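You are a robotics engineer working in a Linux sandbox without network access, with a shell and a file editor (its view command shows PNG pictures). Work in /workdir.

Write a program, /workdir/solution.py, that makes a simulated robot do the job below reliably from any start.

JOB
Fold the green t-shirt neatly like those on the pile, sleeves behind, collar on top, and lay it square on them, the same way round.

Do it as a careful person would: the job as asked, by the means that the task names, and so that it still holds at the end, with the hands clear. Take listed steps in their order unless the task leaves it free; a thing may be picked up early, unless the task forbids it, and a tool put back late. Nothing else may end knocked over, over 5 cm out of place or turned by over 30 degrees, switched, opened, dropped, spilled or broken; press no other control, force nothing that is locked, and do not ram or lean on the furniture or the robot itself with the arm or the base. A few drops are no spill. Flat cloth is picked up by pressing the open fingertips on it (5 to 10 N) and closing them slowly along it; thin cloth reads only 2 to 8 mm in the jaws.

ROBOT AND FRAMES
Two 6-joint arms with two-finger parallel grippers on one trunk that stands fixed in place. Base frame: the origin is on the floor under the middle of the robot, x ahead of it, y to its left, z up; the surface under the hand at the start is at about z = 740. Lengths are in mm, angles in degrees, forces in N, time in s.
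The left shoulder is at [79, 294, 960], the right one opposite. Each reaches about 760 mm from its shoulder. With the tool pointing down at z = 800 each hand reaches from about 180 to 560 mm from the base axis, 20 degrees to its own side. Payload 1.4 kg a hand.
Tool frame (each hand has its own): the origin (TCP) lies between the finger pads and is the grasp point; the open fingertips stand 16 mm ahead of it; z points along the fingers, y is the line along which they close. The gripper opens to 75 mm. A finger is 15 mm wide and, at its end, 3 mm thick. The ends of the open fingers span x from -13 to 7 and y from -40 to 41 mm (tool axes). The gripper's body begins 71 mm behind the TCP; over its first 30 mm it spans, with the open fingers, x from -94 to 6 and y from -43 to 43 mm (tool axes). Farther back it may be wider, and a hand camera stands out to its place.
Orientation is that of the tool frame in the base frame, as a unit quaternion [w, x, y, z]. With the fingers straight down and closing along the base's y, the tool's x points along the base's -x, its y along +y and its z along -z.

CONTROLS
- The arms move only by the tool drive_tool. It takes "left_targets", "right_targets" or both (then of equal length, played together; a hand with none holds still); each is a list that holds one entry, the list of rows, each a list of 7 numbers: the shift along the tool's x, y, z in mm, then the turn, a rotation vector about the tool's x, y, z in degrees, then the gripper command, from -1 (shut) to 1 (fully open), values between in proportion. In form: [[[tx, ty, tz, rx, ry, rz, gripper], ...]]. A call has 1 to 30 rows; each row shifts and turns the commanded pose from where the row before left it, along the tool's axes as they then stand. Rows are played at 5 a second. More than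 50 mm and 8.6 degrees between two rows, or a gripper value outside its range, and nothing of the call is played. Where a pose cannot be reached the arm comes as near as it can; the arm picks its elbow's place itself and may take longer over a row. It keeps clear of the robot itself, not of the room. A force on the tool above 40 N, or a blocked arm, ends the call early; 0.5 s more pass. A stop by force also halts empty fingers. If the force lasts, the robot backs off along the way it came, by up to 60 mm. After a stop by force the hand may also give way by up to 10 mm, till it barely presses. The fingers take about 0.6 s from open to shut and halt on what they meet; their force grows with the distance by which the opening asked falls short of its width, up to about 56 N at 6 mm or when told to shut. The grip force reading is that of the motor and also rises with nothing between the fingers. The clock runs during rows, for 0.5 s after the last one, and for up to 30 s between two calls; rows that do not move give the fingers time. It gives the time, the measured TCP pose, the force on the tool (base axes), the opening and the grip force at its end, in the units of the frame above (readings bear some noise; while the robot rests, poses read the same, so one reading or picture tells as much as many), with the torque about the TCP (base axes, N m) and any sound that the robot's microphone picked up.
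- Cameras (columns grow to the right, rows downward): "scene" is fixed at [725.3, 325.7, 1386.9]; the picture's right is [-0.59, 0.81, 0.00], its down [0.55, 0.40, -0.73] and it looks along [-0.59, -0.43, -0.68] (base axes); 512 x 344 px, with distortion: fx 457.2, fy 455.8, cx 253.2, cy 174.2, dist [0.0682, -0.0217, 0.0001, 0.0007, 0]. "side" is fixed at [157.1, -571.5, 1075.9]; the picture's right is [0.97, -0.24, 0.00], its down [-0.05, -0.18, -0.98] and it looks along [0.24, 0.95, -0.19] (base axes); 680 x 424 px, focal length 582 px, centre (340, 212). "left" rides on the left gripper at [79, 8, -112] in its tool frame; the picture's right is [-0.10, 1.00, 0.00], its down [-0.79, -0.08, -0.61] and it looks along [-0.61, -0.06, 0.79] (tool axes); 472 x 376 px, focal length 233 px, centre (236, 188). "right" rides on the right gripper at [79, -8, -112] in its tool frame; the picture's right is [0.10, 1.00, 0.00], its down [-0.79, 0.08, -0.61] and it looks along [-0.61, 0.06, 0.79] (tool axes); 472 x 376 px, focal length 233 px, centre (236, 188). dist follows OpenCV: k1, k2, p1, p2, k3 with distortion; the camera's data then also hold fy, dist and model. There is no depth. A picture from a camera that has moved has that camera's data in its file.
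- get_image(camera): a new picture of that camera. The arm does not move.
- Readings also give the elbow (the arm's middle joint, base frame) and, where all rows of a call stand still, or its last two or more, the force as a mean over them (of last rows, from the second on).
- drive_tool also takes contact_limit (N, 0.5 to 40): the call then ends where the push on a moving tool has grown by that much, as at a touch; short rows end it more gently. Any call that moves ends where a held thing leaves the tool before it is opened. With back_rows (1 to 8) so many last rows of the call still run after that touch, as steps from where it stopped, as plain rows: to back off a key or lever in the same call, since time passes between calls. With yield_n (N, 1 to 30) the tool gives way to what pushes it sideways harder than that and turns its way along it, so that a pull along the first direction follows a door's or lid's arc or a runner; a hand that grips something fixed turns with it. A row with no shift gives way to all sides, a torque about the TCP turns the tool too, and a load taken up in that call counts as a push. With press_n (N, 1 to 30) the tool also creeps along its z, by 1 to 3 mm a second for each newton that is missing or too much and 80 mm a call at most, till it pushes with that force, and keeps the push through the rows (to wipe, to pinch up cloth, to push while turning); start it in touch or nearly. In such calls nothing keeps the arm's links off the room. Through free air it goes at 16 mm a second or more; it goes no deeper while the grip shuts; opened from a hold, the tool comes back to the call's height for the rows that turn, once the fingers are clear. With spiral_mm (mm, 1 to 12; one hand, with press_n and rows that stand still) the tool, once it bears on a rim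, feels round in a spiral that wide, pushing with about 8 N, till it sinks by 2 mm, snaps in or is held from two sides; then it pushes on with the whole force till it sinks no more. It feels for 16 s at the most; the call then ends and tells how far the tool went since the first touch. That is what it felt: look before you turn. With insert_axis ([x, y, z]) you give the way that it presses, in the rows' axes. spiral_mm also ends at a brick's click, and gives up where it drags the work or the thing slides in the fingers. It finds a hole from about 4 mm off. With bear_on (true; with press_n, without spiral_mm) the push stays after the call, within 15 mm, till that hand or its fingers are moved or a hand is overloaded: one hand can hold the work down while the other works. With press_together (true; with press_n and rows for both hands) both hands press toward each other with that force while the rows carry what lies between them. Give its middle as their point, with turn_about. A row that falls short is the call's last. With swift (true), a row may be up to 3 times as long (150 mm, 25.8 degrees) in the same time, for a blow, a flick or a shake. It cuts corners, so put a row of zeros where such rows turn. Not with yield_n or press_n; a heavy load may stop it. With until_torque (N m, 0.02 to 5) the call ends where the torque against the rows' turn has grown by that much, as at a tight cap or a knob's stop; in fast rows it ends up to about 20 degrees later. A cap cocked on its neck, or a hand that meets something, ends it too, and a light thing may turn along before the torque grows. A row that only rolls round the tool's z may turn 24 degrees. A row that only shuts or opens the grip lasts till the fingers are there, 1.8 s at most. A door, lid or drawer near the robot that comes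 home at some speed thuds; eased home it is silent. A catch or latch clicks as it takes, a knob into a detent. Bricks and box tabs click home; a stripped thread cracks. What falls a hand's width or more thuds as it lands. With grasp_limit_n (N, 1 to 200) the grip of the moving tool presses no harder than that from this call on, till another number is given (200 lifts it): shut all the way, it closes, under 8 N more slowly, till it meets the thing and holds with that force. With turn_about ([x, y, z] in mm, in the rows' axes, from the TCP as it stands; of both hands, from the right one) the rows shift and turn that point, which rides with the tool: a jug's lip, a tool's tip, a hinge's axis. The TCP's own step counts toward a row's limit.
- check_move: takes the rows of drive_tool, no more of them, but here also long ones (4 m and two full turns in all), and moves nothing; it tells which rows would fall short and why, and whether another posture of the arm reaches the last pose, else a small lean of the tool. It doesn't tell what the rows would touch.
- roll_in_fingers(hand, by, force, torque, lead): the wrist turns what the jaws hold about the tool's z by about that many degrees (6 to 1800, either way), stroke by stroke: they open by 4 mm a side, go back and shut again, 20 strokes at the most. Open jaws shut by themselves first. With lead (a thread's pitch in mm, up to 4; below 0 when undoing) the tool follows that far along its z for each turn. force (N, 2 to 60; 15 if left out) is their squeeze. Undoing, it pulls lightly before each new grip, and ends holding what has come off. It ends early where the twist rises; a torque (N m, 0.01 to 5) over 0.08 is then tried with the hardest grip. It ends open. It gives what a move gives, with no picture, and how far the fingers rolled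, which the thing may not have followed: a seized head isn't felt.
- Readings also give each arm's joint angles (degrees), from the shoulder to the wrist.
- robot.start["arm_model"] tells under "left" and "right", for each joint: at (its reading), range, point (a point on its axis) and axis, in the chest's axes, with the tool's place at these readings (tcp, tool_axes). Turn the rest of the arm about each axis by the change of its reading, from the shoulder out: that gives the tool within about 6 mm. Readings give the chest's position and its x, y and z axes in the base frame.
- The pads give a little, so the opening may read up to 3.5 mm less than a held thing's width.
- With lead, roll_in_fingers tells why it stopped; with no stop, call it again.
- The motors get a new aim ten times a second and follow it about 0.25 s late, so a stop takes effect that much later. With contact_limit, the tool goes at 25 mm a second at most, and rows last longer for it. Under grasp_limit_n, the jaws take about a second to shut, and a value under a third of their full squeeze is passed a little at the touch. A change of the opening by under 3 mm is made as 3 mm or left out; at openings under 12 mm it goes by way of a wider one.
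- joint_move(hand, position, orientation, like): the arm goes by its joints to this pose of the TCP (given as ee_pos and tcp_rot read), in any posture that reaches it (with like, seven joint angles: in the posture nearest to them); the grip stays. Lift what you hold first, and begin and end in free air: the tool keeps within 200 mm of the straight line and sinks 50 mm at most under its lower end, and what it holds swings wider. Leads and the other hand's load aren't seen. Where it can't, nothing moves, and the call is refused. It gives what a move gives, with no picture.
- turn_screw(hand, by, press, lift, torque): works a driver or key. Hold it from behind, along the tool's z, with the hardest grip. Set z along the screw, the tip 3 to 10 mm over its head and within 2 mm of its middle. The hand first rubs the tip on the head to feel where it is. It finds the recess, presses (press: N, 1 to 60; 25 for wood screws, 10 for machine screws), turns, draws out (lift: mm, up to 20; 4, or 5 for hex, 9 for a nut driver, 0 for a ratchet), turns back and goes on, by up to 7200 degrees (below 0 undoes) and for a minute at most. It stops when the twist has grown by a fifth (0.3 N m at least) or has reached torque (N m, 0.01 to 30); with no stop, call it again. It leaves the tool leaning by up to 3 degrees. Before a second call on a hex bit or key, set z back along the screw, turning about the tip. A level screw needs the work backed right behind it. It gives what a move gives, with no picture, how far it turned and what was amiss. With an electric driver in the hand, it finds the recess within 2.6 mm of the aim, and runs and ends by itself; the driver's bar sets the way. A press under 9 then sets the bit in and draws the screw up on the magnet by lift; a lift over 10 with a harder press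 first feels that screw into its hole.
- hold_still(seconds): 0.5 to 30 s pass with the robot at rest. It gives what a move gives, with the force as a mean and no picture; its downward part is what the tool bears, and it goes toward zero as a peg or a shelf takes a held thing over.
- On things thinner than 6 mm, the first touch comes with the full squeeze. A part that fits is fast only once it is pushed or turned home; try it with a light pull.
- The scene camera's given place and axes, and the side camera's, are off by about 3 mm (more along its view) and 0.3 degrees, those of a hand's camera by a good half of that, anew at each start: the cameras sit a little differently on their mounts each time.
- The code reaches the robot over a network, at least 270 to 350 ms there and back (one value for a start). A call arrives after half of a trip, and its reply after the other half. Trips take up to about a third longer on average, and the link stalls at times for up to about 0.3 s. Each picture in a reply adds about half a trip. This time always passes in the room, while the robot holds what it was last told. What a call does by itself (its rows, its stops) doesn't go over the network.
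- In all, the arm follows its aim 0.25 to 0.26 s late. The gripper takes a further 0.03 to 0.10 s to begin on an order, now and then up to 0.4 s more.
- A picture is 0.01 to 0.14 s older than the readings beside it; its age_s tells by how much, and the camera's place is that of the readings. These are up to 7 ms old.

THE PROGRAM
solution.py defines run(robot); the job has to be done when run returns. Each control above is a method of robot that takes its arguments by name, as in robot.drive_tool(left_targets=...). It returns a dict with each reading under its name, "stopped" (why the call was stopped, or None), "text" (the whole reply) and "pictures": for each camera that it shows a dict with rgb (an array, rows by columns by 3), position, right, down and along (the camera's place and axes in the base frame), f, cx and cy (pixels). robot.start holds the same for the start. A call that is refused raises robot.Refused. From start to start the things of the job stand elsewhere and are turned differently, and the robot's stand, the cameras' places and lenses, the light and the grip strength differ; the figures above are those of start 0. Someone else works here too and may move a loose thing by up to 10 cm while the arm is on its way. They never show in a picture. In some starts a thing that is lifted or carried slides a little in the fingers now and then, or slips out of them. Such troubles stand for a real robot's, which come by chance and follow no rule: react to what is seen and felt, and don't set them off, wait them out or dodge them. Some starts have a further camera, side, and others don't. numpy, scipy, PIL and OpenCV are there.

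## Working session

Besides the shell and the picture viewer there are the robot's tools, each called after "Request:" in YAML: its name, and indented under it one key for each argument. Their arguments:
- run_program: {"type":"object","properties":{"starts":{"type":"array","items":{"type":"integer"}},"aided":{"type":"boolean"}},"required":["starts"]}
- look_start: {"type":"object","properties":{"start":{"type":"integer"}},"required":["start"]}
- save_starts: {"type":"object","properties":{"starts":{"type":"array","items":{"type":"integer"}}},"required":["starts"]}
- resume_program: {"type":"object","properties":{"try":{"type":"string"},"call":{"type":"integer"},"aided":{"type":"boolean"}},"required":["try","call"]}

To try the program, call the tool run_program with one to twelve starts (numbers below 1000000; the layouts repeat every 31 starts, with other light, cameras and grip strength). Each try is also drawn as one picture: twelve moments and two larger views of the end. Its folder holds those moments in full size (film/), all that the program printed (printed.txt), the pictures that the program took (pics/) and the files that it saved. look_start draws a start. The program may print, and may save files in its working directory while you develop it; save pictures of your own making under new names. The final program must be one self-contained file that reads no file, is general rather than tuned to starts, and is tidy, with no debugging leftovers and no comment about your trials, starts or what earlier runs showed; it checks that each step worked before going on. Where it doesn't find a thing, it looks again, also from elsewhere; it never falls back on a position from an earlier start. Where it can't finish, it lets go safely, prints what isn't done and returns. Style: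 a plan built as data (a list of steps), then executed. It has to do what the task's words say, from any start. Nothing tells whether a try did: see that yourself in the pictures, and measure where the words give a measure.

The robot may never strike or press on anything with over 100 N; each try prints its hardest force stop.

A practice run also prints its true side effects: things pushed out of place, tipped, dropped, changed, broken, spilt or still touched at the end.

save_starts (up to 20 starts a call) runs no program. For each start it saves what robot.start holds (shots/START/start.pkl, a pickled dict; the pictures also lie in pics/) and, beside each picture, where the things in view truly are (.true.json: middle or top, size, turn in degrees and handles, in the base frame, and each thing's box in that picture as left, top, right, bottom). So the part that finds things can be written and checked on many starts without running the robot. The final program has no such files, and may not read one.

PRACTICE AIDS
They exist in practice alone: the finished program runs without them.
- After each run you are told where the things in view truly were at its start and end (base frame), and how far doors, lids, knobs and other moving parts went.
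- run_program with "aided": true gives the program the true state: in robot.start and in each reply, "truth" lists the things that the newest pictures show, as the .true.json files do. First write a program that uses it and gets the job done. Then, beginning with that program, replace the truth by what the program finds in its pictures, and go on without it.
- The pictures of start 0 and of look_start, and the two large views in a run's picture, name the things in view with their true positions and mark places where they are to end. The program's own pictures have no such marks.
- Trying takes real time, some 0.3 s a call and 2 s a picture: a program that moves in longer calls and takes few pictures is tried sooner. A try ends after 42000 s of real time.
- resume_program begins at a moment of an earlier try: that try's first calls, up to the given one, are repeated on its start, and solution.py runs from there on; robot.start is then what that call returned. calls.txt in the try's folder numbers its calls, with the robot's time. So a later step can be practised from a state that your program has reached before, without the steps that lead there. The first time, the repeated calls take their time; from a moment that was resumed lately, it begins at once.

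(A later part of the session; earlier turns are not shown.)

```bash
cd /workdir; cat src/c_eyes.py src/dev.py exp/e1.py; cat tools/build.sh tools/lib.py; ps aux | head -30
```

```text
# ---------------------------------------------------------------- pictures

# Outline of the open left gripper in its own camera, as slopes of the rays; the right one is its mirror image.
OWN_FINGERS = (np.array([(172, 160), (178, 178), (177, 300), (238, 298), (240, 270), (308, 265), (297, 150),
                         (322, 175), (395, 225), (432, 275), (385, 340), (385, 400), (115, 400), (115, 335),
                         (66, 275), (110, 230), (152, 192)]) - [236., 188.]) / 233.4


class View:
    """One picture, with its camera's data and its colours measured against the table's wood."""

    def __init__(self, name, pic, wood):
        self.name, self.rgb = name, np.asarray(pic["rgb"])[..., :3]
        self.f = np.array([pic["f"], pic.get("fy", pic["f"])], float)
        self.centre = np.array([pic["cx"], pic["cy"]], float) - .5
        self.dist = np.asarray(pic.get("dist", np.zeros(5)), float)
        u, _, vt = np.linalg.svd(np.array([pic["right"], pic["down"], pic["along"]], float).T)
        self.told = self.pose = (np.array(pic["position"], float), u @ vt)
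        a, b, light = self.chroma()
        woody = (a > .1) & (b < -.2) & (light > 50)
        if name not in wood and woody.sum() > 3000:
            wood[name] = (float(np.median(a[woody])), float(np.median(b[woody])))
        self.wood = wood.get(name, (.25, -.35))

    def chroma(self):
        im = cv2.GaussianBlur(self.rgb.astype(np.float32), (0, 0), .7) + 4
        return np.log(im[..., 0] / im[..., 1]), np.log(im[..., 2] / im[..., 1]), im[..., 1]

    def unblocked(self):
        m = np.zeros(self.rgb.shape[:2], np.uint8)
        if self.name in HANDS:
            cv2.fillPoly(m, [np.int32(OWN_FINGERS * [SIGN[self.name], 1] * self.f + self.centre)], 1)
            m = cv2.dilate(m, np.ones((15, 15), np.uint8))
        return m == 0

    def classes(self):
        """Masks of wood, green cloth and yellow print."""
        a, b, light = self.chroma()
        a, b, free = a - self.wood[0], b - self.wood[1], self.unblocked()
        yellow = (b < -.22) & (a > -.22) & (light > 40) & free
        wood = (a > -.17) & (b - .7 * a < .2) & (light > 20) & ~yellow & free
        green = (a <= -.17) & (b + 1.1 * a < -.1) & (b < .24) & (light > 14) & ~yellow & free
        return wood, green, yellow

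    def rays(self, uv):
        """Unit rays in the camera's frame."""
        if len(uv) == 0:
            return np.zeros((0, 3))
        K = np.array([[self.f[0], 0, self.centre[0]], [0, self.f[1], self.centre[1]], [0, 0, 1]])
        xy = cv2.undistortPoints(np.asarray(uv, float).reshape(-1, 1, 2), K, self.dist)[:, 0]
        d = np.c_[xy, np.ones(len(xy))]
        return d / np.linalg.norm(d, axis=1, keepdims=True)

    def project(self, points):
        d = (points - self.pose[0].astype(points.dtype)) @ self.pose[1].astype(points.dtype)
        z = np.maximum(d[..., 2], 1)
        x, y = d[..., 0] / z, d[..., 1] / z
        r = np.minimum(x * x + y * y, 1.5)
        k1, k2, p1, p2, k3 = map(float, self.dist)
        x, y = x * k + 2 * p1 * x * y + p2 * (r + 2 * x * x), y * k + p1 * (r + 2 * y * y) + 2 * p2 * x * y
        uv = np.stack([x * float(self.f[0]) + float(self.centre[0]), y * float(self.f[1]) + float(self.centre[1])], -1)
        uv[(d[..., 2] < 20) | (r >= 1.5) & bool(self.dist.any())] = -99
        return uv

    def table_edges(self):
        """Rays to points on the rim of the wood, and to points one pixel outside them."""
        wood, green, yellow = self.classes()
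        wood = cv2.morphologyEx(np.uint8(wood), cv2.MORPH_OPEN, np.ones((5, 5), np.uint8))
        n, label, stats, _ = cv2.connectedComponentsWithStats(wood)
        wood = np.isin(label, [i for i in range(1, n) if stats[i, 4] > 1500])
        green = cv2.morphologyEx(np.uint8(green), cv2.MORPH_OPEN, np.ones((4, 4), np.uint8))
        bad = cv2.dilate(green | np.uint8(~self.unblocked()), np.ones((9, 9), np.uint8)) > 0
        bad[:5] = bad[-5:] = bad[:, :5] = bad[:, -5:] = True
        P, N = [np.zeros((0, 2))], [np.zeros((0, 2))]
        for c in cv2.findContours(np.uint8(wood), cv2.RETR_EXTERNAL, cv2.CHAIN_APPROX_NONE)[0]:
            c = c[:, 0]
            ahead, behind = np.roll(c, -6, 0), np.roll(c, 6, 0)
            span = np.linalg.norm(ahead - behind, axis=1)
            k = (np.linalg.norm(ahead + behind - 2 * c, axis=1) < 2.5) & (span > 8) & ~bad[c[:, 1], c[:, 0]]
            k &= np.arange(len(c)) % 6 == 0
            P.append(c[k])
            N.append((ahead - behind)[k][:, ::-1] * [-1, 1] / span[k, None])
        P, N, steps = np.vstack(P), np.vstack(N), np.arange(-4, 4.01, .25)
        im = cv2.GaussianBlur(self.rgb.astype(np.float32), (0, 0), .7)
        warm = im[..., 0] - im[..., 2] * np.exp(self.wood[0] - self.wood[1] - .46)
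        across = P[:, None] + N[:, None] * steps[:, None]
        profile = sum(ndi.map_coordinates(warm, (across + N[:, None, ::-1] * [j, -j]).T[::-1], order=1).T
                      for j in (-2, 0, 2))
        fall = np.clip(-np.gradient(profile, axis=1), 0, None)
        fall = np.clip(fall - .5 * fall.max(1, keepdims=True, initial=0), 0, None) + 1e-9
        P = P + N * ((fall * steps).sum(1) / fall.sum(1))[:, None]
        return self.rays(P), self.rays(P + N)


class Rig:
    """The hidden errors of arms and cameras, found by fitting the table's four edges in many pictures."""

    # near, far, right and left edge and turn of the table; per arm six joints and the camera's mount; scene camera
    PRIOR = np.r_[np.zeros(5), np.tile([0, -.1, 0, 0, 0, 0, 0, 0, 0, 0, 0, 0], 2), np.zeros(6)]
    SPREAD = np.r_[99, 99, 99, 99, .3, np.tile([.25, .5, .6, 2, 2, 4, 1, 1, 1, .12, .12, .12], 2), 2, 2, 2, .2, .2, .2]

    def __init__(self, start):
        self.x, self.wood, self.mount = self.PRIOR.copy(), {}, {}
        for h in HANDS:
            c, A = View(h, start["pictures"][h], self.wood).told
            R = quat(start[h + "_tcp_rot"])
            self.mount[h] = (R.T @ (c - start[h + "_ee_pos"]), R.T @ A)

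    @property
    def table(self):
        return self.x[:4]

    def offsets(self, hand):
        return self.x[5:11] if hand == "left" else self.x[17:23]

    def true_joints(self, hand, q):
        return q + self.offsets(hand) + sag(hand, q)

    def read_joints(self, hand, q):
        q = q - self.offsets(hand)
        return q - sag(hand, q)

    def view(self, name, pic):
        v = View(name, pic, self.wood)
        if name in HANDS:
            R = v.told[1] @ self.mount[name][1].T
            q = ik(name, v.told[0] - R @ self.mount[name][0], R)[0]
            v.joints = q + sag(name, q)
        v.own = {"left": np.r_[5:17], "right": np.r_[17:29]}.get(name, np.r_[29:35])
        v.pose = self.camera(v, self.x[v.own])
        return v

    def camera(self, v, z):
        if v.name not in HANDS:
            return v.told[0] + z[:3], turn(z[3:], np.linalg.norm(z[3:])) @ v.told[1]
        p, R = fk(v.name, v.joints + z[:6])
        place, axes = self.mount[v.name]
        return p + R @ (place + z[6:9]), R @ turn(z[9:], np.linalg.norm(z[9:])) @ axes

    @staticmethod
    def outside(pose, rays, table):
        """By what angle each ray passes outside each of the table's four edges."""
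        Z = turn(UP, table[4])
        at = np.array([[table[0] - 500, 0, 0], [table[1] - 500, 0, 0], [0, table[2], 0], [0, table[3], 0]]) @ Z.T
        along = np.array([Z[:, 1], -Z[:, 1], -Z[:, 0], Z[:, 0]])
        n = np.cross(along, at + [500, 0, TABLE_Z] - pose[0])
        return rays @ pose[1].T @ (n / np.linalg.norm(n, axis=1, keepdims=True)).T

    @staticmethod
    def on_table(pose, rays):
        d = rays @ pose[1].T
        return pose[0][:2] + d[:, :2] * ((TABLE_Z - pose[0][2]) / np.minimum(d[:, 2], -1e-3))[:, None]

    def fit(self, views):
        """Returns the share of rim points that the fit explains."""
        seen = [(v, *v.table_edges()) for v in views]
        seen = [s for s in seen if len(s[1]) > 5]
        if len(seen) < 6:
            return 0.
        at = np.vstack([self.on_table(v.told, d) for v, d, _ in seen])
        out = np.vstack([self.on_table(v.told, e) for v, _, e in seen]) - at
        out /= np.linalg.norm(out, axis=1, keepdims=True) + 1e-9
        x = self.PRIOR.copy()
        for k, (axis, sign) in enumerate(((0, -1), (0, 1), (1, -1), (1, 1))):
            side = at[(out[:, axis] * sign > .8) & (np.abs(at).max(1) < 1200), axis]
            if len(side) < 10:
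                return 0.
            x[k] = side[np.argmax((np.abs(side[:, None] - side) < 30).sum(1))]
        prior = x.copy()
        for scale in (30, 20, 15, 10, 7, 5, 3, 2, 1.5, 1, 1, .7, .7, .7):
            H, g, misses = np.diag(self.SPREAD ** -2.), (x - prior) / self.SPREAD ** 2, []
            for v, d, e in seen:
                used = np.r_[0:5, v.own]
                z = x[used]
                pose = self.camera(v, z[5:])
                r = v.f[0] * self.outside(pose, d, z)
                facing = v.f[0] * self.outside(pose, e, z) - r
                miss = np.abs(r) + 1e3 * (facing < .5 * np.abs(facing).max())
                spot = self.on_table(pose, d)
                passing = spot + (pose[0][:2] - spot) * (STAND[1] - TABLE_Z) / (pose[0][2] - TABLE_Z)
                hidden = (passing[:, 0] < STAND[0] + 8) & (np.abs(passing[:, 1]) < STAND[2] + 20)
                rows, edge = np.arange(len(d)), miss.argmin(1)
                miss, r = miss[rows, edge], r[rows, edge]
                w = (1 + (miss / scale) ** 2) ** -2 / max(scale, 1) ** 2 * np.where(hidden, .01, 1)
                J = np.array([v.f[0] * self.outside(self.camera(v, z[5:] + dz[5:]), d, z + dz)[rows, edge] - r
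                              for dz in np.eye(len(z)) * 1e-3]).T * 1e3
                H[np.ix_(used, used)] += J.T @ (J * w[:, None])
                g[used] += J.T @ (w * r)
                misses.append(miss[~hidden])
            x -= np.linalg.solve(H, g)
        self.x = x
        for v in views:
            v.pose = self.camera(v, x[v.own])
        return float(np.mean(np.concatenate(misses) < 1.))


class TopView:
    """Several pictures laid together on a level plane; rows run toward the robot, columns to its right."""

    CELL, X0, Y0, SHAPE = 2., 1000., 760., (460, 880)

    def __init__(self, views, table, z=TABLE_Z + 3):
        self.views = views
        rows, cols = np.indices(self.SHAPE, dtype=np.float32)
        grid = np.stack([self.X0 - self.CELL * rows, self.Y0 - self.CELL * cols, np.full_like(rows, z)], -1)
        X, Y = grid[..., 0], grid[..., 1]
        self.top = (X > table[0] - 60) & (X < table[1]) & (Y > table[2] - 30) & (Y < table[3] + 30)
        wood, cloth, total = (np.zeros(self.SHAPE, np.float32) for _ in range(3))
        colour = np.zeros(self.SHAPE + (3,), np.float32)
        for v in views:
            uv = v.project(grid)
            w, g, y = v.classes()
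            inner = cv2.distanceTransform(np.pad(np.uint8(v.unblocked()), 1), cv2.DIST_L2, 3)[1:-1, 1:-1]
            layers = np.dstack([w, g | y, np.minimum(inner / 10, 1)]).astype(np.float32)
            layers = cv2.remap(layers, uv, None, cv2.INTER_LINEAR)
            ray = grid - np.float32(v.pose[0])
            far = np.linalg.norm(ray, axis=-1)
            weight = layers[..., 2] * (np.abs(ray[..., 2]) / far) ** 6 * (2.2 * v.f[0] / far) ** 2
            wood += np.float32(weight * layers[..., 0])
            cloth += np.float32(weight * layers[..., 1])
            level = np.median(v.rgb[w], axis=0) if w.sum() > 500 else np.median(v.rgb, axis=(0, 1))
            rgb = cv2.remap(v.rgb, uv, None, cv2.INTER_CUBIC) * np.float32([190, 150, 105] / (level + 1))
            sharp = np.float32(weight ** 6 * (.02 + ndi.maximum_filter(layers[..., :2].sum(-1), 9)) ** 3)
            colour += rgb * sharp[..., None]
            total += sharp
        self.seen = (wood + cloth > .02)
        self.rgb = np.uint8(np.clip(colour / (total[..., None] + 1e-30), 0, 255))
        mask = np.uint8((cloth > 1.3 * wood) & (cloth > .01) & self.top)
        mask = cv2.morphologyEx(mask, cv2.MORPH_CLOSE, disc(3))
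        self.cloth = cv2.morphologyEx(np.uint8(ndi.binary_fill_holes(mask)), cv2.MORPH_OPEN, disc(2)) > 0

    @classmethod
    def cell(cls, xy):
        """Column and row of points."""
        xy = np.asarray(xy, float)
        return np.stack([cls.Y0 - xy[..., 1], cls.X0 - xy[..., 0]], -1) / cls.CELL

    @classmethod
    def place(cls, cells):
        cells = np.asarray(cells, float)
        return np.stack([cls.X0 - cls.CELL * cells[..., 1], cls.Y0 - cls.CELL * cells[..., 0]], -1)


def disc(radius):
    return cv2.getStructuringElement(cv2.MORPH_ELLIPSE, (2 * radius + 1, 2 * radius + 1))


# ---- development helpers
import os, re, time, json, pickle
np.set_printoptions(precision=1, suppress=True, linewidth=200)
_log = open('log.txt', 'a')
def log(*a): print(*a, file=_log, flush=True)
def rnd(x): return np.round(np.asarray(x, float)).astype(int).tolist()
_play = Arms.play
def _traced(self, paths, **kw):
    t = time.time(); want = {h: p[-1] for h, p in paths.items()}; ok = _play(self, paths, **kw)
    odd = [l for l in self.reply['text'].split('\n') if not l.startswith(('left_', 'right_', 'chest', 'clock')) and 'joints allow' not in l]
    log('%5.1fs real %3.0f rows %d' % (self.reply['clock'], time.time() - t, max(map(len, paths.values()))), self.reply['stopped'] or '', odd or '',
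        *['| %s %s lean %d err %s F %s gap %.1f' % (h[0], rnd(self.at(h)[0]), np.degrees(np.arccos(-self.at(h)[1][2, 2])), rnd(self.read(h)[0] - want[h][0]), rnd(self.force(h)), self.gap(h)) for h in paths])
    return ok
Arms.play = _traced
SURVEY = [[0, 0, 80, 80, 90, 0], [0, 20, 60, 84, 75, -90], [0, 0, 80, 84, 120, -90], [0, 20, 110, 45, 115, -80], [-10, 35, 80, 50, 90, 20], [0, 15, 90, 70, 90, 30],
          [-20, 10, 70, 84, 90, 60], [0, 0, 80, 84, 90, 90], [0, 0, 80, 84, 70, 90], [20, 10, 70, 84, 74, 110]]
LOOKS = [([0, 5, 75, 84, 95, 90], [0, 5, 75, 84, 88, 90]), ([0, 5, 75, 84, 70, 90], [0, 5, 75, 84, 68, 90]), ([18, 10, 70, 84, 72, 108], [18, 10, 70, 84, 72, 108])]
class Dev:
    def __init__(s, robot, resume=False):
        s.robot = robot; s.n = 0; s.last = None
        m = re.findall(r'start(\d+)', os.getcwd()); s.start = int(m[-1]) if m else -1
        if resume:
            s.rig = pickle.load(open('/workdir/rigs/%d.pkl' % resume[0], 'rb')); r = Rig.__new__(Rig); r.__dict__.update(s.rig); s.rig = r
            s.a = Arms(robot, s.rig); return
        s.rig = Rig(robot.start); s.a = Arms(robot, s.rig); V = []
        for q in SURVEY:
            s.a.posture({h: q for h in HANDS}); V += [s.a.look(h) for h in HANDS]
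        V.append(s.a.look('scene'))
        log('fit', s.rig.fit(V), s.rig.x); pickle.dump(s.rig.__dict__, open('rig.pkl', 'wb'))
    def truth(s, cam='scene'):
        for c in (cam, 'right', 'left'):
            for t in s.robot.get_image(camera=c).get('truth', []):
                if t['name'] == 'green t-shirt':
                    log('TRUTH', rnd(t['own_corners']), rnd(t['neck']), t['lies_open'], t['top_z']); s.last = t; return t
    def top(s, tag=''):
        V = []
        for l, r in LOOKS:
            s.a.posture({'left': l, 'right': r}); V += [s.a.look(h) for h in HANDS]
        tv = TopView(V, s.rig.table); t = s.truth('left'); im = tv.rgb[..., ::-1].copy()
        pickle.dump(dict(rgb=tv.rgb, cloth=tv.cloth, truth=t, table=s.rig.table), open('top%02d.pkl' % s.n, 'wb'))
        if t:
            for p, n in zip(t['own_corners'] + [t['neck']], ('H1', 'H2', 'S1', 'S2', 'N')):
                c = np.int32(tv.cell(p[:2])); cv2.circle(im, c, 2, (0, 0, 255), -1); cv2.putText(im, n, c + 4, 0, .4, (255, 0, 0))
        cv2.imwrite('top%02d%s.png' % (s.n, tag), im); s.n += 1
        return tv, t
    def snap(s, *cams):
        for c in cams or ('scene', 'side'):
            try: s.robot.get_image(camera=c)
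            except Exception: pass
    def grasp_tool(s, h, xy, yaw):
        """closing direction level, as near to yaw as the reach allows"""
        best = None
        for y in yaw + np.r_[0, np.repeat(np.arange(5, 91, 5), 2) * np.tile([1, -1], 18)]:
            for y2 in (wrap(y), wrap(y + 180)):
                for lean in (0, 10, 20, 25, 30, 35, 40, 45, -10, -20, -30):
                    R = tool(y2, lean)
                    if min(slack(h, [*xy, z], R) for z in (745, 800)) > 3:
                        cost = abs(y - yaw) + .5 * abs(lean) + .1 * abs(ik(h, [*xy, 760], R)[0][5])
                        if best is None or cost < best[0]: best = (cost, y2, lean)
                        break
        return best[1:]
    def pinch(s, T, depth=14, open_=1., z=TABLE_Z, pics=True):
        P = {}; s.yaw = getattr(s, 'yaw', {})
        for h, (xy, yaw) in T.items():
            y, lean = s.grasp_tool(h, xy, yaw); R = tool(y, lean); s.yaw[h] = y
            P[h] = (np.array([*xy, z]) - TIP * R[:, 2], R); log('pinch', h, rnd(xy), 'yaw', y, 'lean', lean)
        s.a.play(s.a.route({h: [(p + UP * 110, carrying(h, p + UP * 110, s.yaw[h]), open_)] for h, (p, R) in P.items()}, 75, 16), swift=True)
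        s.a.move({h: [(p + UP * 50, R, open_), (p + UP * 10, R, open_), (p - UP * depth, R, open_), (p - UP * depth, R, open_)] for h, (p, R) in P.items()})
        if pics: s.snap(*T)
        s.a.move({h: [(p - UP * depth, R, g) for g in np.linspace(open_, -1, 7)[1:]] for h, (p, R) in P.items()})
        if pics: s.snap(*T)
    def carry(s, W, step=45., grip=None):
        """W: hand -> list of (x,y,z[,yaw[,least]])"""
        ways = {}
        for h, pts in W.items():
            ways[h] = []
            for w in pts:
                if len(w) > 3: s.yaw[h] = w[3]
                ways[h].append((w[:3], carrying(h, w[:3], s.yaw[h], *w[4:]), grip))
        return s.a.move(ways, step)
    def release(s, hands, up=70, g=-.2):
        s.a.move({h: [(*s.a.aim(h), g)] * 2 + [(s.a.aim(h)[0] + UP * up, s.a.aim(h)[1], g)] for h in hands})
def run(robot):
    d=Dev(robot);v=d.start//31;print(os.getcwd(),v);a=d.a
    t=d.truth();H1,H2,S1,S2=[np.array(p[:2]) for p in t['own_corners']]
    def stretch(z,D0,x=420,yc=80):
        for D in range(D0,D0+300,40):
            d.carry({'left':[(x,yc+D/2,z)],'right':[(x,yc-D/2,z)]})
            if a.force('right')[1]-a.force('left')[1]>14: break
        D=np.linalg.norm(a.at('left')[0]-a.at('right')[0]);log('D',D);return D
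    if v in (0,1,2):
        d.pinch({'left':(S2+[-10,5],0)})
        d.carry({'left':[(420,275,800),(420,400,830)]})
        t=d.truth();H1,H2,S1,S2=[np.array(p[:2]) for p in t['own_corners']]
        d.pinch({'right':(H1+[18,-8],-30) if v<2 else (S1+[10,0],0)})
        d.carry({'left':[(420,400,880),(420,280,1000,0)],'right':[(*a.aim('right')[0][:2],830),(420,-120,1000,0)]})
        d.snap();D=stretch(1000,440)-5;d.snap();d.truth()
        path=[(400,1150),(360,1330)]
        d.carry({h:[(x,80+SIGN[h]*D/2,z) for x,z in path] for h in HANDS});d.snap('scene','side','left','right');d.truth()
        path=[(300,1330),(380,1200),(500,1050),(600,900),(690,780)] if v==0 else [(560,1310),(640,1200),(520,1050),(400,900),(260,780)]
        d.carry({h:[(x,80+SIGN[h]*D/2,z) for x,z in path] for h in HANDS});d.snap()
        d.release(HANDS);d.top()
    if v in (3,4):
        d.pinch({'left':(S2+[-10,5],0) if v==3 else (H1+[18,-8],-30)})
        d.carry({'left':[(420,250,900),(400,100,1150),(380,20,1330)]});d.snap();d.truth()
        d.carry({'left':[(400,120,1250),(420,250,1100),(420,400,900),(420,560,780)]});d.snap()
        d.release(['left']);d.top()
#!/bin/bash
# build.sh exp/file.py : development build
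cd /workdir; cat src/[a-z]_*.py src/dev.py "$1" > solution.py; python3 -m py_compile solution.py
import sys,glob,pickle,json,os,time
sys.path.insert(0,'/workdir/tools')
from pics import load
from mont import mont
for _f in sorted(glob.glob('/workdir/src/[a-z]_*.py')): exec(compile(open(_f).read(),_f,'exec'))
np.set_printoptions(precision=2,suppress=True,linewidth=200)
def start_of(n): return pickle.load(open(f'/workdir/shots/{n%31}/start.pkl','rb'))
def views_of(rig,fs): return [rig.view(f[:-4].split('_')[-1],load(f)) for f in fs]
USER       PID %CPU %MEM    VSZ   RSS TTY      STAT START   TIME COMMAND
root         1  0.2  0.3  65028 12988 ?        S<Ll 09:36   1:42 /process_api --firecracker-init --addr 0.0.0.0:2024 --max-ws-buffer-size 32768 --block-local-connections --log-vsock-port 5002 --control-vsock-port 5001 --listen-vsock-port 2024 --tcp-readiness-only --auth-required
root         2  0.0  0.0      0     0 ?        S    09:36   0:00 [kthreadd]
root         3  0.0  0.0      0     0 ?        S    09:36   0:00 [pool_workqueue_release]
root         4  0.0  0.0      0     0 ?        I<   09:36   0:00 [kworker/R-rcu_gp]
root         5  0.0  0.0      0     0 ?        I<   09:36   0:00 [kworker/R-sync_wq]
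root         6  0.0  0.0      0     0 ?        I<   09:36   0:00 [kworker/R-kvfree_rcu_reclaim]
root         7  0.0  0.0      0     0 ?        I<   09:36   0:00 [kworker/R-slub_flushwq]
root         8  0.0  0.0      0     0 ?        I<   09:36   0:00 [kworker/R-netns]
root        10  0.0  0.0      0     0 ?        I<   09:36   0:00 [kworker/0:0H-kblockd]
root        13  0.0  0.0      0     0 ?        I<   09:36   0:00 [kworker/R-mm_percpu_wq]
root        14  0.0  0.0      0     0 ?        S    09:36   0:05 [ksoftirqd/0]
root        15  0.0  0.0      0     0 ?        I    09:36   0:26 [rcu_preempt]
root        16  0.0  0.0      0     0 ?        S    09:36   0:00 [rcu_exp_par_gp_kthread_worker/0]
root        17  0.0  0.0      0     0 ?        S    09:36   0:00 [rcu_exp_gp_kthread_worker]
root        18  0.0  0.0      0     0 ?        S    09:36   0:00 [migration/0]
root        19  0.0  0.0      0     0 ?        I<   09:36   0:00 [kworker/R-vmap_drain]
root        20  0.0  0.0      0     0 ?        I<   09:36   0:00 [kworker/R-vmap_drain_helpers]
root        21  0.0  0.0      0     0 ?        S    09:36   0:00 [cpuhp/0]
root        22  0.0  0.0      0     0 ?        S    09:36   0:00 [cpuhp/1]
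root        23  0.0  0.0      0     0 ?        S    09:36   0:01 [migration/1]
root        24  0.0  0.0      0     0 ?        S    09:36   0:20 [ksoftirqd/1]
root        27  0.0  0.0      0     0 ?        S    09:36   0:00 [kdevtmpfs]
root        28  0.0  0.0      0     0 ?        I<   09:36   0:00 [kworker/R-inet_frag_wq]
root        29  0.0  0.0      0     0 ?        I    09:36   0:00 [rcu_tasks_kthread]
root        30  0.0  0.0      0     0 ?        I    09:36   0:00 [rcu_tasks_rude_kthread]
root        31  0.0  0.0      0     0 ?        I<   09:36   0:00 [kworker/R-cgroup_pidlist_destroy]
root        32  0.0  0.0      0     0 ?        S    09:36   0:00 [kauditd]
root        33  0.0  0.0      0     0 ?        S<   09:36   0:00 [pr/ttyS0]
root        34  0.0  0.0      0     0 ?        S    09:36   0:00 [khungtaskd]
```

```bash
cd /workdir; for s in 0 31 62 93 124; do echo == $s; tail -n 30 runs/008_start$s/log.txt | cut -c1-230; ls runs/008_start$s; done; tail -5 runs/008_start0/calls.txt | cut -c1-300
```

```text
== 0
  1.5s real   1 rows 4   | l [353, 299, 1079] lean 18 err [2, 0, -5] F [-2, -1, -4] gap 75.0 | r [351, -299, 1078] lean 18 err [0, 1, -6] F [-2, 1, -4] gap 75.0
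  4.8s real   1 rows 6   | l [467, 302, 1073] lean 21 err [-1, 1, 1] F [1, 0, 1] gap 75.0 | r [468, -301, 1072] lean 21 err [-1, -1, 0] F [-4, 1, -4] gap 75.0
  7.2s real   1 rows 3   | l [366, 419, 1135] lean 32 err [1, -1, -1] F [4, -3, 6] gap 75.0 | r [368, -419, 1132] lean 32 err [3, 2, -4] F [6, 1, 4] gap 75.0
  9.8s real   1 rows 4   | l [409, 410, 894] lean 25 err [3, 2, 6] F [-4, 0, 2] gap 75.0 | r [409, -410, 895] lean 25 err [2, -1, 6] F [-3, 0, 2] gap 75.0
 13.0s real   2 rows 7   | l [494, 360, 885] lean 14 err [-2, -1, 2] F [-10, -1, -2] gap 75.0 | r [495, -361, 884] lean 14 err [-1, 0, 2] F [-9, 2, -2] gap 75.0
 15.4s real   1 rows 3   | l [386, 281, 964] lean 5 err [4, 3, -2] F [6, 2, 2] gap 75.0 | r [388, -280, 964] lean 4 err [5, -2, -1] F [7, -1, 2] gap 75.0
 17.8s real   1 rows 3   | l [394, 381, 1077] lean 14 err [0, 0, -7] F [-6, -2, -6] gap 75.0 | r [396, -380, 1077] lean 14 err [2, 1, -7] F [-1, 0, -4] gap 75.0
 20.0s real   1 rows 2   | l [377, 257, 1093] lean 15 err [0, 1, 0] F [5, 1, 5] gap 75.0 | r [381, -259, 1092] lean 15 err [5, -2, -1] F [0, -1, -1] gap 75.0
 22.1s real   1 rows 2   | l [370, 205, 1116] lean 24 err [1, 2, -2] F [1, 2, 0] gap 75.0 | r [373, -205, 1116] lean 24 err [3, -3, -1] F [4, 0, 4] gap 75.0
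 24.4s real   1 rows 2   | l [377, 97, 1111] lean 22 err [-3, 4, 1] F [-2, 0, -3] gap 75.0 | r [379, -94, 1110] lean 22 err [-2, -1, 0] F [-1, -1, -2] gap 75.0
fit 0.9019346230820547 [ 195.3  891.1 -704.   590.    -0.4    0.3   -1.     0.5   -1.1   -1.2    6.1    0.1   -0.3   -1.3   -0.1   -0.1    0.    -0.    -0.5    0.3    0.4    1.4   -0.    -0.1    0.1   -0.4    0.1   -0.
   -0.     0.    -0.5    0.8   -0.3    0.1   -0.1]
TRUTH [[334, 193, 741], [448, 83, 745], [302, 122, 744], [417, 260, 741]] [537, 116, 741] 0.24 818.0
pinch left [407, 265] yaw 0.0 lean 0
 29.1s real   1 rows 6   | l [409, 262, 874] lean 1 err [3, -3, 7] F [-1, -1, 2] gap 75.0
 30.9s real  16 rows 5   | l [411, 263, 760] lean 1 err [5, -2, 18] F [-1, 0, 9] gap 74.9
 39.6s real 231 rows 6   | l [412, 255, 760] lean 3 err [5, -11, 18] F [-2, -2, 10] gap 7.4
 41.9s real  39 rows 5   | l [419, 394, 828] lean 1 err [-1, -6, -2] F [-5, -2, 0] gap 7.2
TRUTH [[337, 275, 741], [449, 158, 745], [304, 200, 744], [425, 404, 817]] [535, 171, 741] 0.24 840.0
pinch right [355, 267] yaw 95.0 lean 45
log.txt
pics
printed.txt
rig.pkl
solution.py
== 31
  1.7s real   1 rows 4   | l [352, 300, 1078] lean 18 err [1, 0, -6] F [0, -1, -3] gap 74.9 | r [352, -298, 1079] lean 18 err [1, 2, -5] F [3, 0, 3] gap 74.9
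  5.1s real   2 rows 6   | l [467, 301, 1074] lean 21 err [-2, 1, 2] F [-3, -1, -3] gap 74.9 | r [467, -299, 1073] lean 21 err [-1, 1, 1] F [-7, 1, -5] gap 74.9
  7.7s real   1 rows 3   | l [368, 418, 1137] lean 32 err [3, -2, 1] F [5, -1, 5] gap 74.9 | r [369, -417, 1134] lean 32 err [4, 3, -1] F [3, 0, 4] gap 74.9
 10.4s real   1 rows 4   | l [409, 410, 895] lean 25 err [3, 1, 6] F [1, -1, 3] gap 74.9 | r [408, -408, 895] lean 25 err [1, 1, 6] F [0, 0, 1] gap 74.9
 13.8s real   2 rows 7   | l [493, 361, 885] lean 14 err [-2, -1, 3] F [-10, -3, -2] gap 74.9 | r [494, -361, 884] lean 15 err [-2, 0, 2] F [-7, 2, -1] gap 74.9
 16.4s real   1 rows 3   | l [388, 278, 964] lean 4 err [5, 0, -2] F [8, 1, 2] gap 74.9 | r [386, -282, 962] lean 4 err [3, -4, -4] F [6, -1, 2] gap 74.9
 19.1s real   1 rows 3   | l [394, 380, 1077] lean 14 err [0, 0, -6] F [-4, -2, -7] gap 74.9 | r [394, -380, 1076] lean 15 err [0, 1, -7] F [0, 0, -3] gap 74.9
 21.5s real   1 rows 2   | l [381, 257, 1096] lean 16 err [5, 1, 2] F [3, 1, 3] gap 74.9 | r [381, -256, 1092] lean 15 err [4, 0, -2] F [4, -1, 3] gap 74.9
 24.0s real   1 rows 2   | l [374, 205, 1118] lean 24 err [4, 2, 0] F [0, -1, -1] gap 74.9 | r [372, -202, 1114] lean 24 err [2, 0, -4] F [1, 0, 1] gap 74.9
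 26.4s real   1 rows 2   | l [379, 95, 1111] lean 22 err [-2, 2, 1] F [-7, 3, -8] gap 74.9 | r [381, -93, 1114] lean 22 err [0, 0, 4] F [-7, -1, -7] gap 74.9
fit 0.9101958136394328 [ 197.6  892.5 -701.6  591.8   -0.2    0.2   -1.2    0.8   -1.2   -1.2    6.1    2.1   -2.2   -1.3    0.    -0.1    0.1    0.1   -0.6    0.3    0.4    1.5    0.3    0.8    0.3    0.4   -0.1    0.1
   -0.     0.    -0.    -0.    -0.3   -0.    -0.3]
TRUTH [[334, 193, 741], [448, 83, 745], [302, 122, 744], [417, 260, 741]] [537, 116, 741] 0.24 818.0
pinch left [407, 265] yaw 0.0 lean 0
 31.8s real   2 rows 7   | l [409, 262, 874] lean 1 err [2, -3, 7] F [3, -1, 2] gap 74.9
 33.7s real  18 rows 5   | l [411, 262, 761] lean 1 err [5, -3, 19] F [-2, 0, 9] gap 74.9
 37.0s real  74 rows 6   | l [411, 253, 761] lean 3 err [5, -12, 18] F [0, -1, 8] gap 7.6
 39.4s real  62 rows 5   | l [422, 393, 831] lean 1 err [2, -7, 0] F [-5, -2, -1] gap 7.3
TRUTH [[338, 276, 741], [450, 158, 745], [304, 202, 744], [427, 402, 819]] [535, 172, 741] 0.23 844.0
pinch right [356, 268] yaw 95.0 lean 45
calls.txt
film
film.png
log.txt
pics
printed.txt
rig.pkl
solution.py
== 62
  1.6s real   1 rows 4   | l [348, 300, 1078] lean 18 err [-3, 0, -6] F [0, 0, -2] gap 75.1 | r [356, -295, 1078] lean 18 err [5, 5, -6] F [0, 0, -4] gap 75.1
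  5.0s real   1 rows 6   | l [466, 302, 1070] lean 21 err [-2, 2, -1] F [-7, -1, -6] gap 75.1 | r [468, -300, 1073] lean 21 err [-1, 0, 1] F [0, 1, 0] gap 75.1
  7.8s real   1 rows 3   | l [369, 419, 1135] lean 32 err [5, -1, -1] F [2, 0, 3] gap 75.1 | r [369, -417, 1135] lean 32 err [4, 4, -1] F [4, 0, 6] gap 75.1
 10.9s real   1 rows 4   | l [410, 411, 894] lean 25 err [3, 3, 6] F [-4, 0, 1] gap 75.1 | r [414, -409, 897] lean 25 err [8, 0, 8] F [1, 0, 2] gap 75.1
 14.4s real   2 rows 7   | l [495, 362, 882] lean 14 err [-1, 0, 0] F [-10, -2, -1] gap 75.1 | r [496, -361, 884] lean 14 err [0, 0, 2] F [-1, 1, 0] gap 75.1
 17.2s real   1 rows 3   | l [386, 282, 963] lean 5 err [3, 4, -3] F [7, 1, 2] gap 75.1 | r [389, -281, 963] lean 5 err [6, -3, -3] F [6, -1, 2] gap 75.1
 20.0s real   1 rows 3   | l [393, 383, 1075] lean 14 err [-1, 2, -9] F [-5, -2, -5] gap 75.1 | r [395, -381, 1074] lean 14 err [1, 0, -9] F [-4, 1, -5] gap 75.1
 22.5s real   1 rows 2   | l [381, 260, 1094] lean 16 err [4, 4, 1] F [4, 1, 4] gap 75.1 | r [380, -257, 1091] lean 15 err [3, 0, -3] F [4, 0, 4] gap 75.1
 25.2s real   1 rows 2   | l [371, 207, 1115] lean 24 err [1, 5, -2] F [-5, -1, -7] gap 75.1 | r [372, -205, 1114] lean 24 err [2, -2, -3] F [3, 0, 3] gap 75.1
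 27.7s real   1 rows 2   | l [378, 97, 1111] lean 22 err [-3, 4, 0] F [-6, 2, -7] gap 75.1 | r [380, -95, 1111] lean 22 err [-1, -2, 1] F [-7, -3, -7] gap 75.1
fit 0.8657407407407407 [ 195.   891.3 -704.   592.6   -0.3    0.1   -0.9    0.3   -1.    -1.2    6.    -0.8   -0.3   -0.6   -0.1   -0.2    0.     0.1   -0.8    0.4    0.4    1.5    0.2    2.1    0.8    0.3   -0.1    0.1
   -0.    -0.7    0.     0.6   -0.1    0.1   -0.1]
TRUTH [[334, 193, 741], [448, 83, 745], [302, 122, 744], [417, 260, 741]] [537, 116, 741] 0.24 818.0
pinch left [407, 265] yaw 0.0 lean 0
 33.1s real   2 rows 7   | l [410, 260, 875] lean 1 err [3, -5, 9] F [2, -1, 2] gap 75.1
 35.1s real  18 rows 5   | l [411, 261, 760] lean 1 err [4, -4, 18] F [-1, -1, 9] gap 75.1
 43.8s real 215 rows 6   | l [411, 253, 760] lean 3 err [4, -12, 17] F [-1, -2, 8] gap 7.0
 46.6s real  47 rows 5   | l [418, 394, 827] lean 0 err [-2, -6, -3] F [2, 0, -2] gap 7.0
TRUTH [[336, 276, 741], [449, 160, 745], [303, 201, 744], [427, 403, 810]] [535, 174, 741] 0.24 846.0
pinch right [313, 201] yaw -180.0 lean -20
log.txt
pics
printed.txt
rig.pkl
solution.py
== 93
  1.5s real   1 rows 4   | l [350, 299, 1079] lean 18 err [-1, -1, -5] F [-3, -1, -5] gap 75.0 | r [355, -298, 1079] lean 18 err [4, 2, -5] F [-2, 0, -4] gap 75.0
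  4.8s real   1 rows 6   | l [466, 302, 1072] lean 21 err [-2, 2, 0] F [-1, -1, -1] gap 75.0 | r [467, -301, 1072] lean 21 err [-1, -1, 1] F [-6, 1, -5] gap 75.0
  7.2s real   1 rows 3   | l [366, 418, 1134] lean 32 err [1, -2, -2] F [5, -1, 5] gap 75.0 | r [368, -418, 1135] lean 32 err [4, 2, -1] F [3, 0, 2] gap 75.0
  9.9s real   1 rows 4   | l [409, 409, 894] lean 25 err [3, 0, 6] F [1, -1, 3] gap 75.0 | r [408, -409, 895] lean 25 err [1, 0, 6] F [-2, 0, 1] gap 75.0
 13.3s real   2 rows 7   | l [494, 360, 884] lean 15 err [-2, -1, 2] F [-7, -1, -1] gap 75.0 | r [494, -362, 883] lean 14 err [-2, 0, 1] F [2, 1, 0] gap 75.0
 15.8s real   1 rows 3   | l [385, 278, 964] lean 5 err [2, 0, -1] F [5, 1, 1] gap 75.0 | r [387, -278, 964] lean 4 err [4, 0, -2] F [6, -1, 2] gap 75.0
 18.2s real   1 rows 3   | l [395, 381, 1076] lean 15 err [1, 0, -7] F [-1, -1, -4] gap 75.0 | r [396, -380, 1075] lean 14 err [3, 1, -9] F [3, -1, 1] gap 75.0
 20.6s real   1 rows 2   | l [380, 258, 1094] lean 16 err [3, 2, 0] F [4, 2, 4] gap 75.0 | r [381, -258, 1093] lean 15 err [5, -2, 0] F [4, 0, 2] gap 75.0
 23.0s real   1 rows 2   | l [372, 206, 1116] lean 24 err [2, 3, -1] F [3, 1, 3] gap 75.0 | r [372, -205, 1116] lean 24 err [3, -2, -1] F [2, 0, 2] gap 75.0
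 25.3s real   1 rows 2   | l [376, 97, 1108] lean 21 err [-5, 4, -3] F [-5, 2, -5] gap 75.0 | r [378, -95, 1111] lean 22 err [-2, -2, 1] F [-6, -2, -7] gap 75.0
fit 0.8616101131071191 [ 195.6  893.8 -703.7  591.8   -0.3    0.3   -0.8    0.3   -1.1   -1.1    6.2    0.    -1.    -0.8    0.    -0.     0.    -0.1   -0.1   -0.     0.3    1.4    0.1   -0.     0.3    1.6   -0.     0.
   -0.    -0.9   -0.6   -0.7   -0.2    0.    -0.1]
TRUTH [[334, 194, 741], [448, 84, 745], [302, 122, 744], [417, 260, 741]] [537, 116, 741] 0.24 818.0
pinch left [407, 265] yaw 0.0 lean 0
 30.4s real   1 rows 7   | l [408, 262, 873] lean 0 err [1, -3, 7] F [-4, 0, 2] gap 75.0
 32.2s real  19 rows 5   | l [411, 261, 759] lean 0 err [4, -4, 17] F [-2, 0, 10] gap 75.0
 40.0s real 206 rows 6   | l [411, 253, 759] lean 3 err [4, -13, 17] F [-3, -1, 9] gap 8.0
 44.7s real  78 rows 16   | l [382, 22, 1309] lean 70 err [1, 3, -21] F [4, -1, 4] gap 7.6
TRUTH [[390, 72, 860], [411, 43, 761], [419, 116, 741], [392, 24, 1308]] [414, 24, 999] 0.09 1332.0
 50.9s real  79 rows 19   | l [419, 552, 783] lean 0 err [-1, -8, 3] F [-10, -8, 0] gap 7.1
 53.7s real  20 rows 4   | l [419, 554, 840] lean 1 err [-1, -6, -10] F [-1, -1, -2] gap 30.0
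 55.9s real   6 rows 6   | l [411, 265, 1096] lean 18 err [4, -1, 1] F [0, 2, 0] gap 74.5 | r [400, -252, 1092] lean 15 err [2, 3, -1] F [5, 3, 5] gap 75.0
 58.1s real   1 rows 2   | l [399, 200, 1122] lean 26 err [1, 2, -1] F [4, 1, 3] gap 74.5 | r [394, -203, 1115] lean 24 err [2, -1, -3] F [2, 1, 2] gap 75.0
 60.4s real   1 rows 2   | l [383, 99, 1119] lean 25 err [-4, 3, -1] F [0, 1, -1] gap 74.5 | r [383, -106, 1111] lean 22 err [-2, -2, 1] F [0, 1, 0] gap 75.0
TRUTH [[414, 315, 743], [402, 112, 754], [417, 184, 741], [426, 577, 756]] [473, 331, 743] 0.3 795.0
calls.txt
film
film.png
log.txt
pics
printed.txt
rig.pkl
solution.py
top00.pkl
top00.png
== 124
  1.7s real   1 rows 4   | l [352, 298, 1078] lean 18 err [1, -2, -6] F [0, -2, -3] gap 75.0 | r [352, -301, 1078] lean 19 err [1, -1, -6] F [3, 0, 2] gap 75.0
  4.6s real   1 rows 6   | l [467, 301, 1073] lean 20 err [-2, 1, 2] F [-8, -1, -7] gap 75.0 | r [466, -303, 1071] lean 21 err [-2, -2, -1] F [-9, 0, -7] gap 75.0
  7.1s real   1 rows 3   | l [368, 418, 1137] lean 32 err [3, -3, 2] F [6, -1, 6] gap 75.0 | r [369, -421, 1136] lean 32 err [4, 0, 0] F [4, 0, 5] gap 75.0
  9.6s real   1 rows 4   | l [411, 409, 898] lean 25 err [5, 0, 9] F [0, -2, 2] gap 75.0 | r [411, -412, 897] lean 25 err [4, -3, 8] F [2, 1, 3] gap 75.0
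 12.8s real   2 rows 7   | l [494, 361, 884] lean 14 err [-2, -1, 2] F [-12, -3, -2] gap 75.0 | r [495, -360, 883] lean 14 err [-1, 2, 1] F [-7, 1, 0] gap 75.0
 15.2s real   1 rows 3   | l [388, 279, 965] lean 5 err [5, 1, -1] F [2, 0, 2] gap 75.0 | r [387, -277, 964] lean 4 err [4, 0, -2] F [2, -1, 0] gap 75.0
 17.7s real   1 rows 3   | l [396, 380, 1077] lean 15 err [2, -1, -7] F [-1, 0, -3] gap 75.0 | r [393, -377, 1077] lean 14 err [0, 4, -6] F [-2, 2, -5] gap 75.0
 20.1s real   1 rows 2   | l [382, 253, 1094] lean 16 err [6, -3, 1] F [2, 1, 3] gap 75.0 | r [379, -252, 1094] lean 15 err [3, 4, 0] F [5, -2, 5] gap 75.0
 22.3s real   1 rows 2   | l [373, 202, 1116] lean 24 err [4, 0, -2] F [-1, 0, -2] gap 75.0 | r [372, -201, 1116] lean 24 err [2, 1, -1] F [3, 0, 3] gap 75.0
 24.4s real   1 rows 2   | l [379, 95, 1113] lean 22 err [-2, 2, 3] F [-7, 1, -6] gap 75.0 | r [378, -92, 1109] lean 22 err [-3, 1, -1] F [-4, -2, -5] gap 75.0
fit 0.9100817438692098 [ 194.2  890.  -704.7  591.6   -0.3    0.2   -0.9    0.5   -1.    -1.2    6.2    0.5   -0.3   -0.9   -0.    -0.     0.     0.    -0.5    0.6    0.1    1.4    0.1    0.8    0.1    0.4   -0.     0.1
   -0.     0.9   -0.2   -0.3   -0.2   -0.2   -0.2]
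TRUTH [[334, 193, 741], [448, 83, 745], [302, 122, 744], [417, 260, 741]] [537, 116, 741] 0.24 818.0
pinch left [352, 185] yaw -30.0 lean 0
 29.6s real   1 rows 8   | l [354, 184, 871] lean 0 err [2, -1, 5] F [3, -2, 1] gap 75.0
 31.4s real  15 rows 5   | l [356, 182, 761] lean 1 err [4, -3, 18] F [-3, 2, 12] gap 74.9
 35.5s real  97 rows 6 stopped in row 5 (left hand): the held thing left the tool; the commanded pose is now the measured one ['stopped in row 5 (left hand): the held thing left the tool; the commanded pose is now the measured one
 40.2s real 114 rows 17   | l [381, 16, 1304] lean 73 err [1, -3, -25] F [6, -4, 9] gap 7.0
TRUTH [[383, 12, 1277], [407, 39, 959], [421, -26, 781], [424, 40, 1159]] [458, 8, 1004] 0.09 1347.0
 46.5s real  82 rows 20   | l [418, 555, 785] lean 0 err [-2, -5, 5] F [-9, -6, 2] gap 6.7
 49.2s real  29 rows 4   | l [420, 557, 843] lean 0 err [0, -3, -7] F [-1, -1, -3] gap 29.8
 51.6s real   5 rows 8   | l [411, 265, 1096] lean 18 err [5, -1, 1] F [4, 1, 3] gap 75.0 | r [397, -248, 1089] lean 15 err [0, 7, -3] F [3, 1, 3] gap 75.0
 53.8s real   1 rows 2   | l [400, 200, 1120] lean 26 err [3, 1, -3] F [1, 0, -1] gap 75.0 | r [390, -199, 1113] lean 24 err [-1, 2, -4] F [-1, 0, -1] gap 75.0
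 56.2s real   1 rows 2   | l [382, 95, 1116] lean 24 err [-4, 0, -3] F [-7, 3, -7] gap 75.0 | r [379, -101, 1109] lean 22 err [-4, 3, -1] F [-4, -2, -4] gap 75.0
TRUTH [[417, 593, 742], [462, 262, 741], [403, 81, 741], [450, 425, 741]] [502, 266, 742] 0.25 802.0
calls.txt
film
film.png
log.txt
pics
printed.txt
rig.pkl
solution.py
top00.pkl
top00.pngtail: cannot open 'runs/008_start0/calls.txt' for reading: No such file or directory
```

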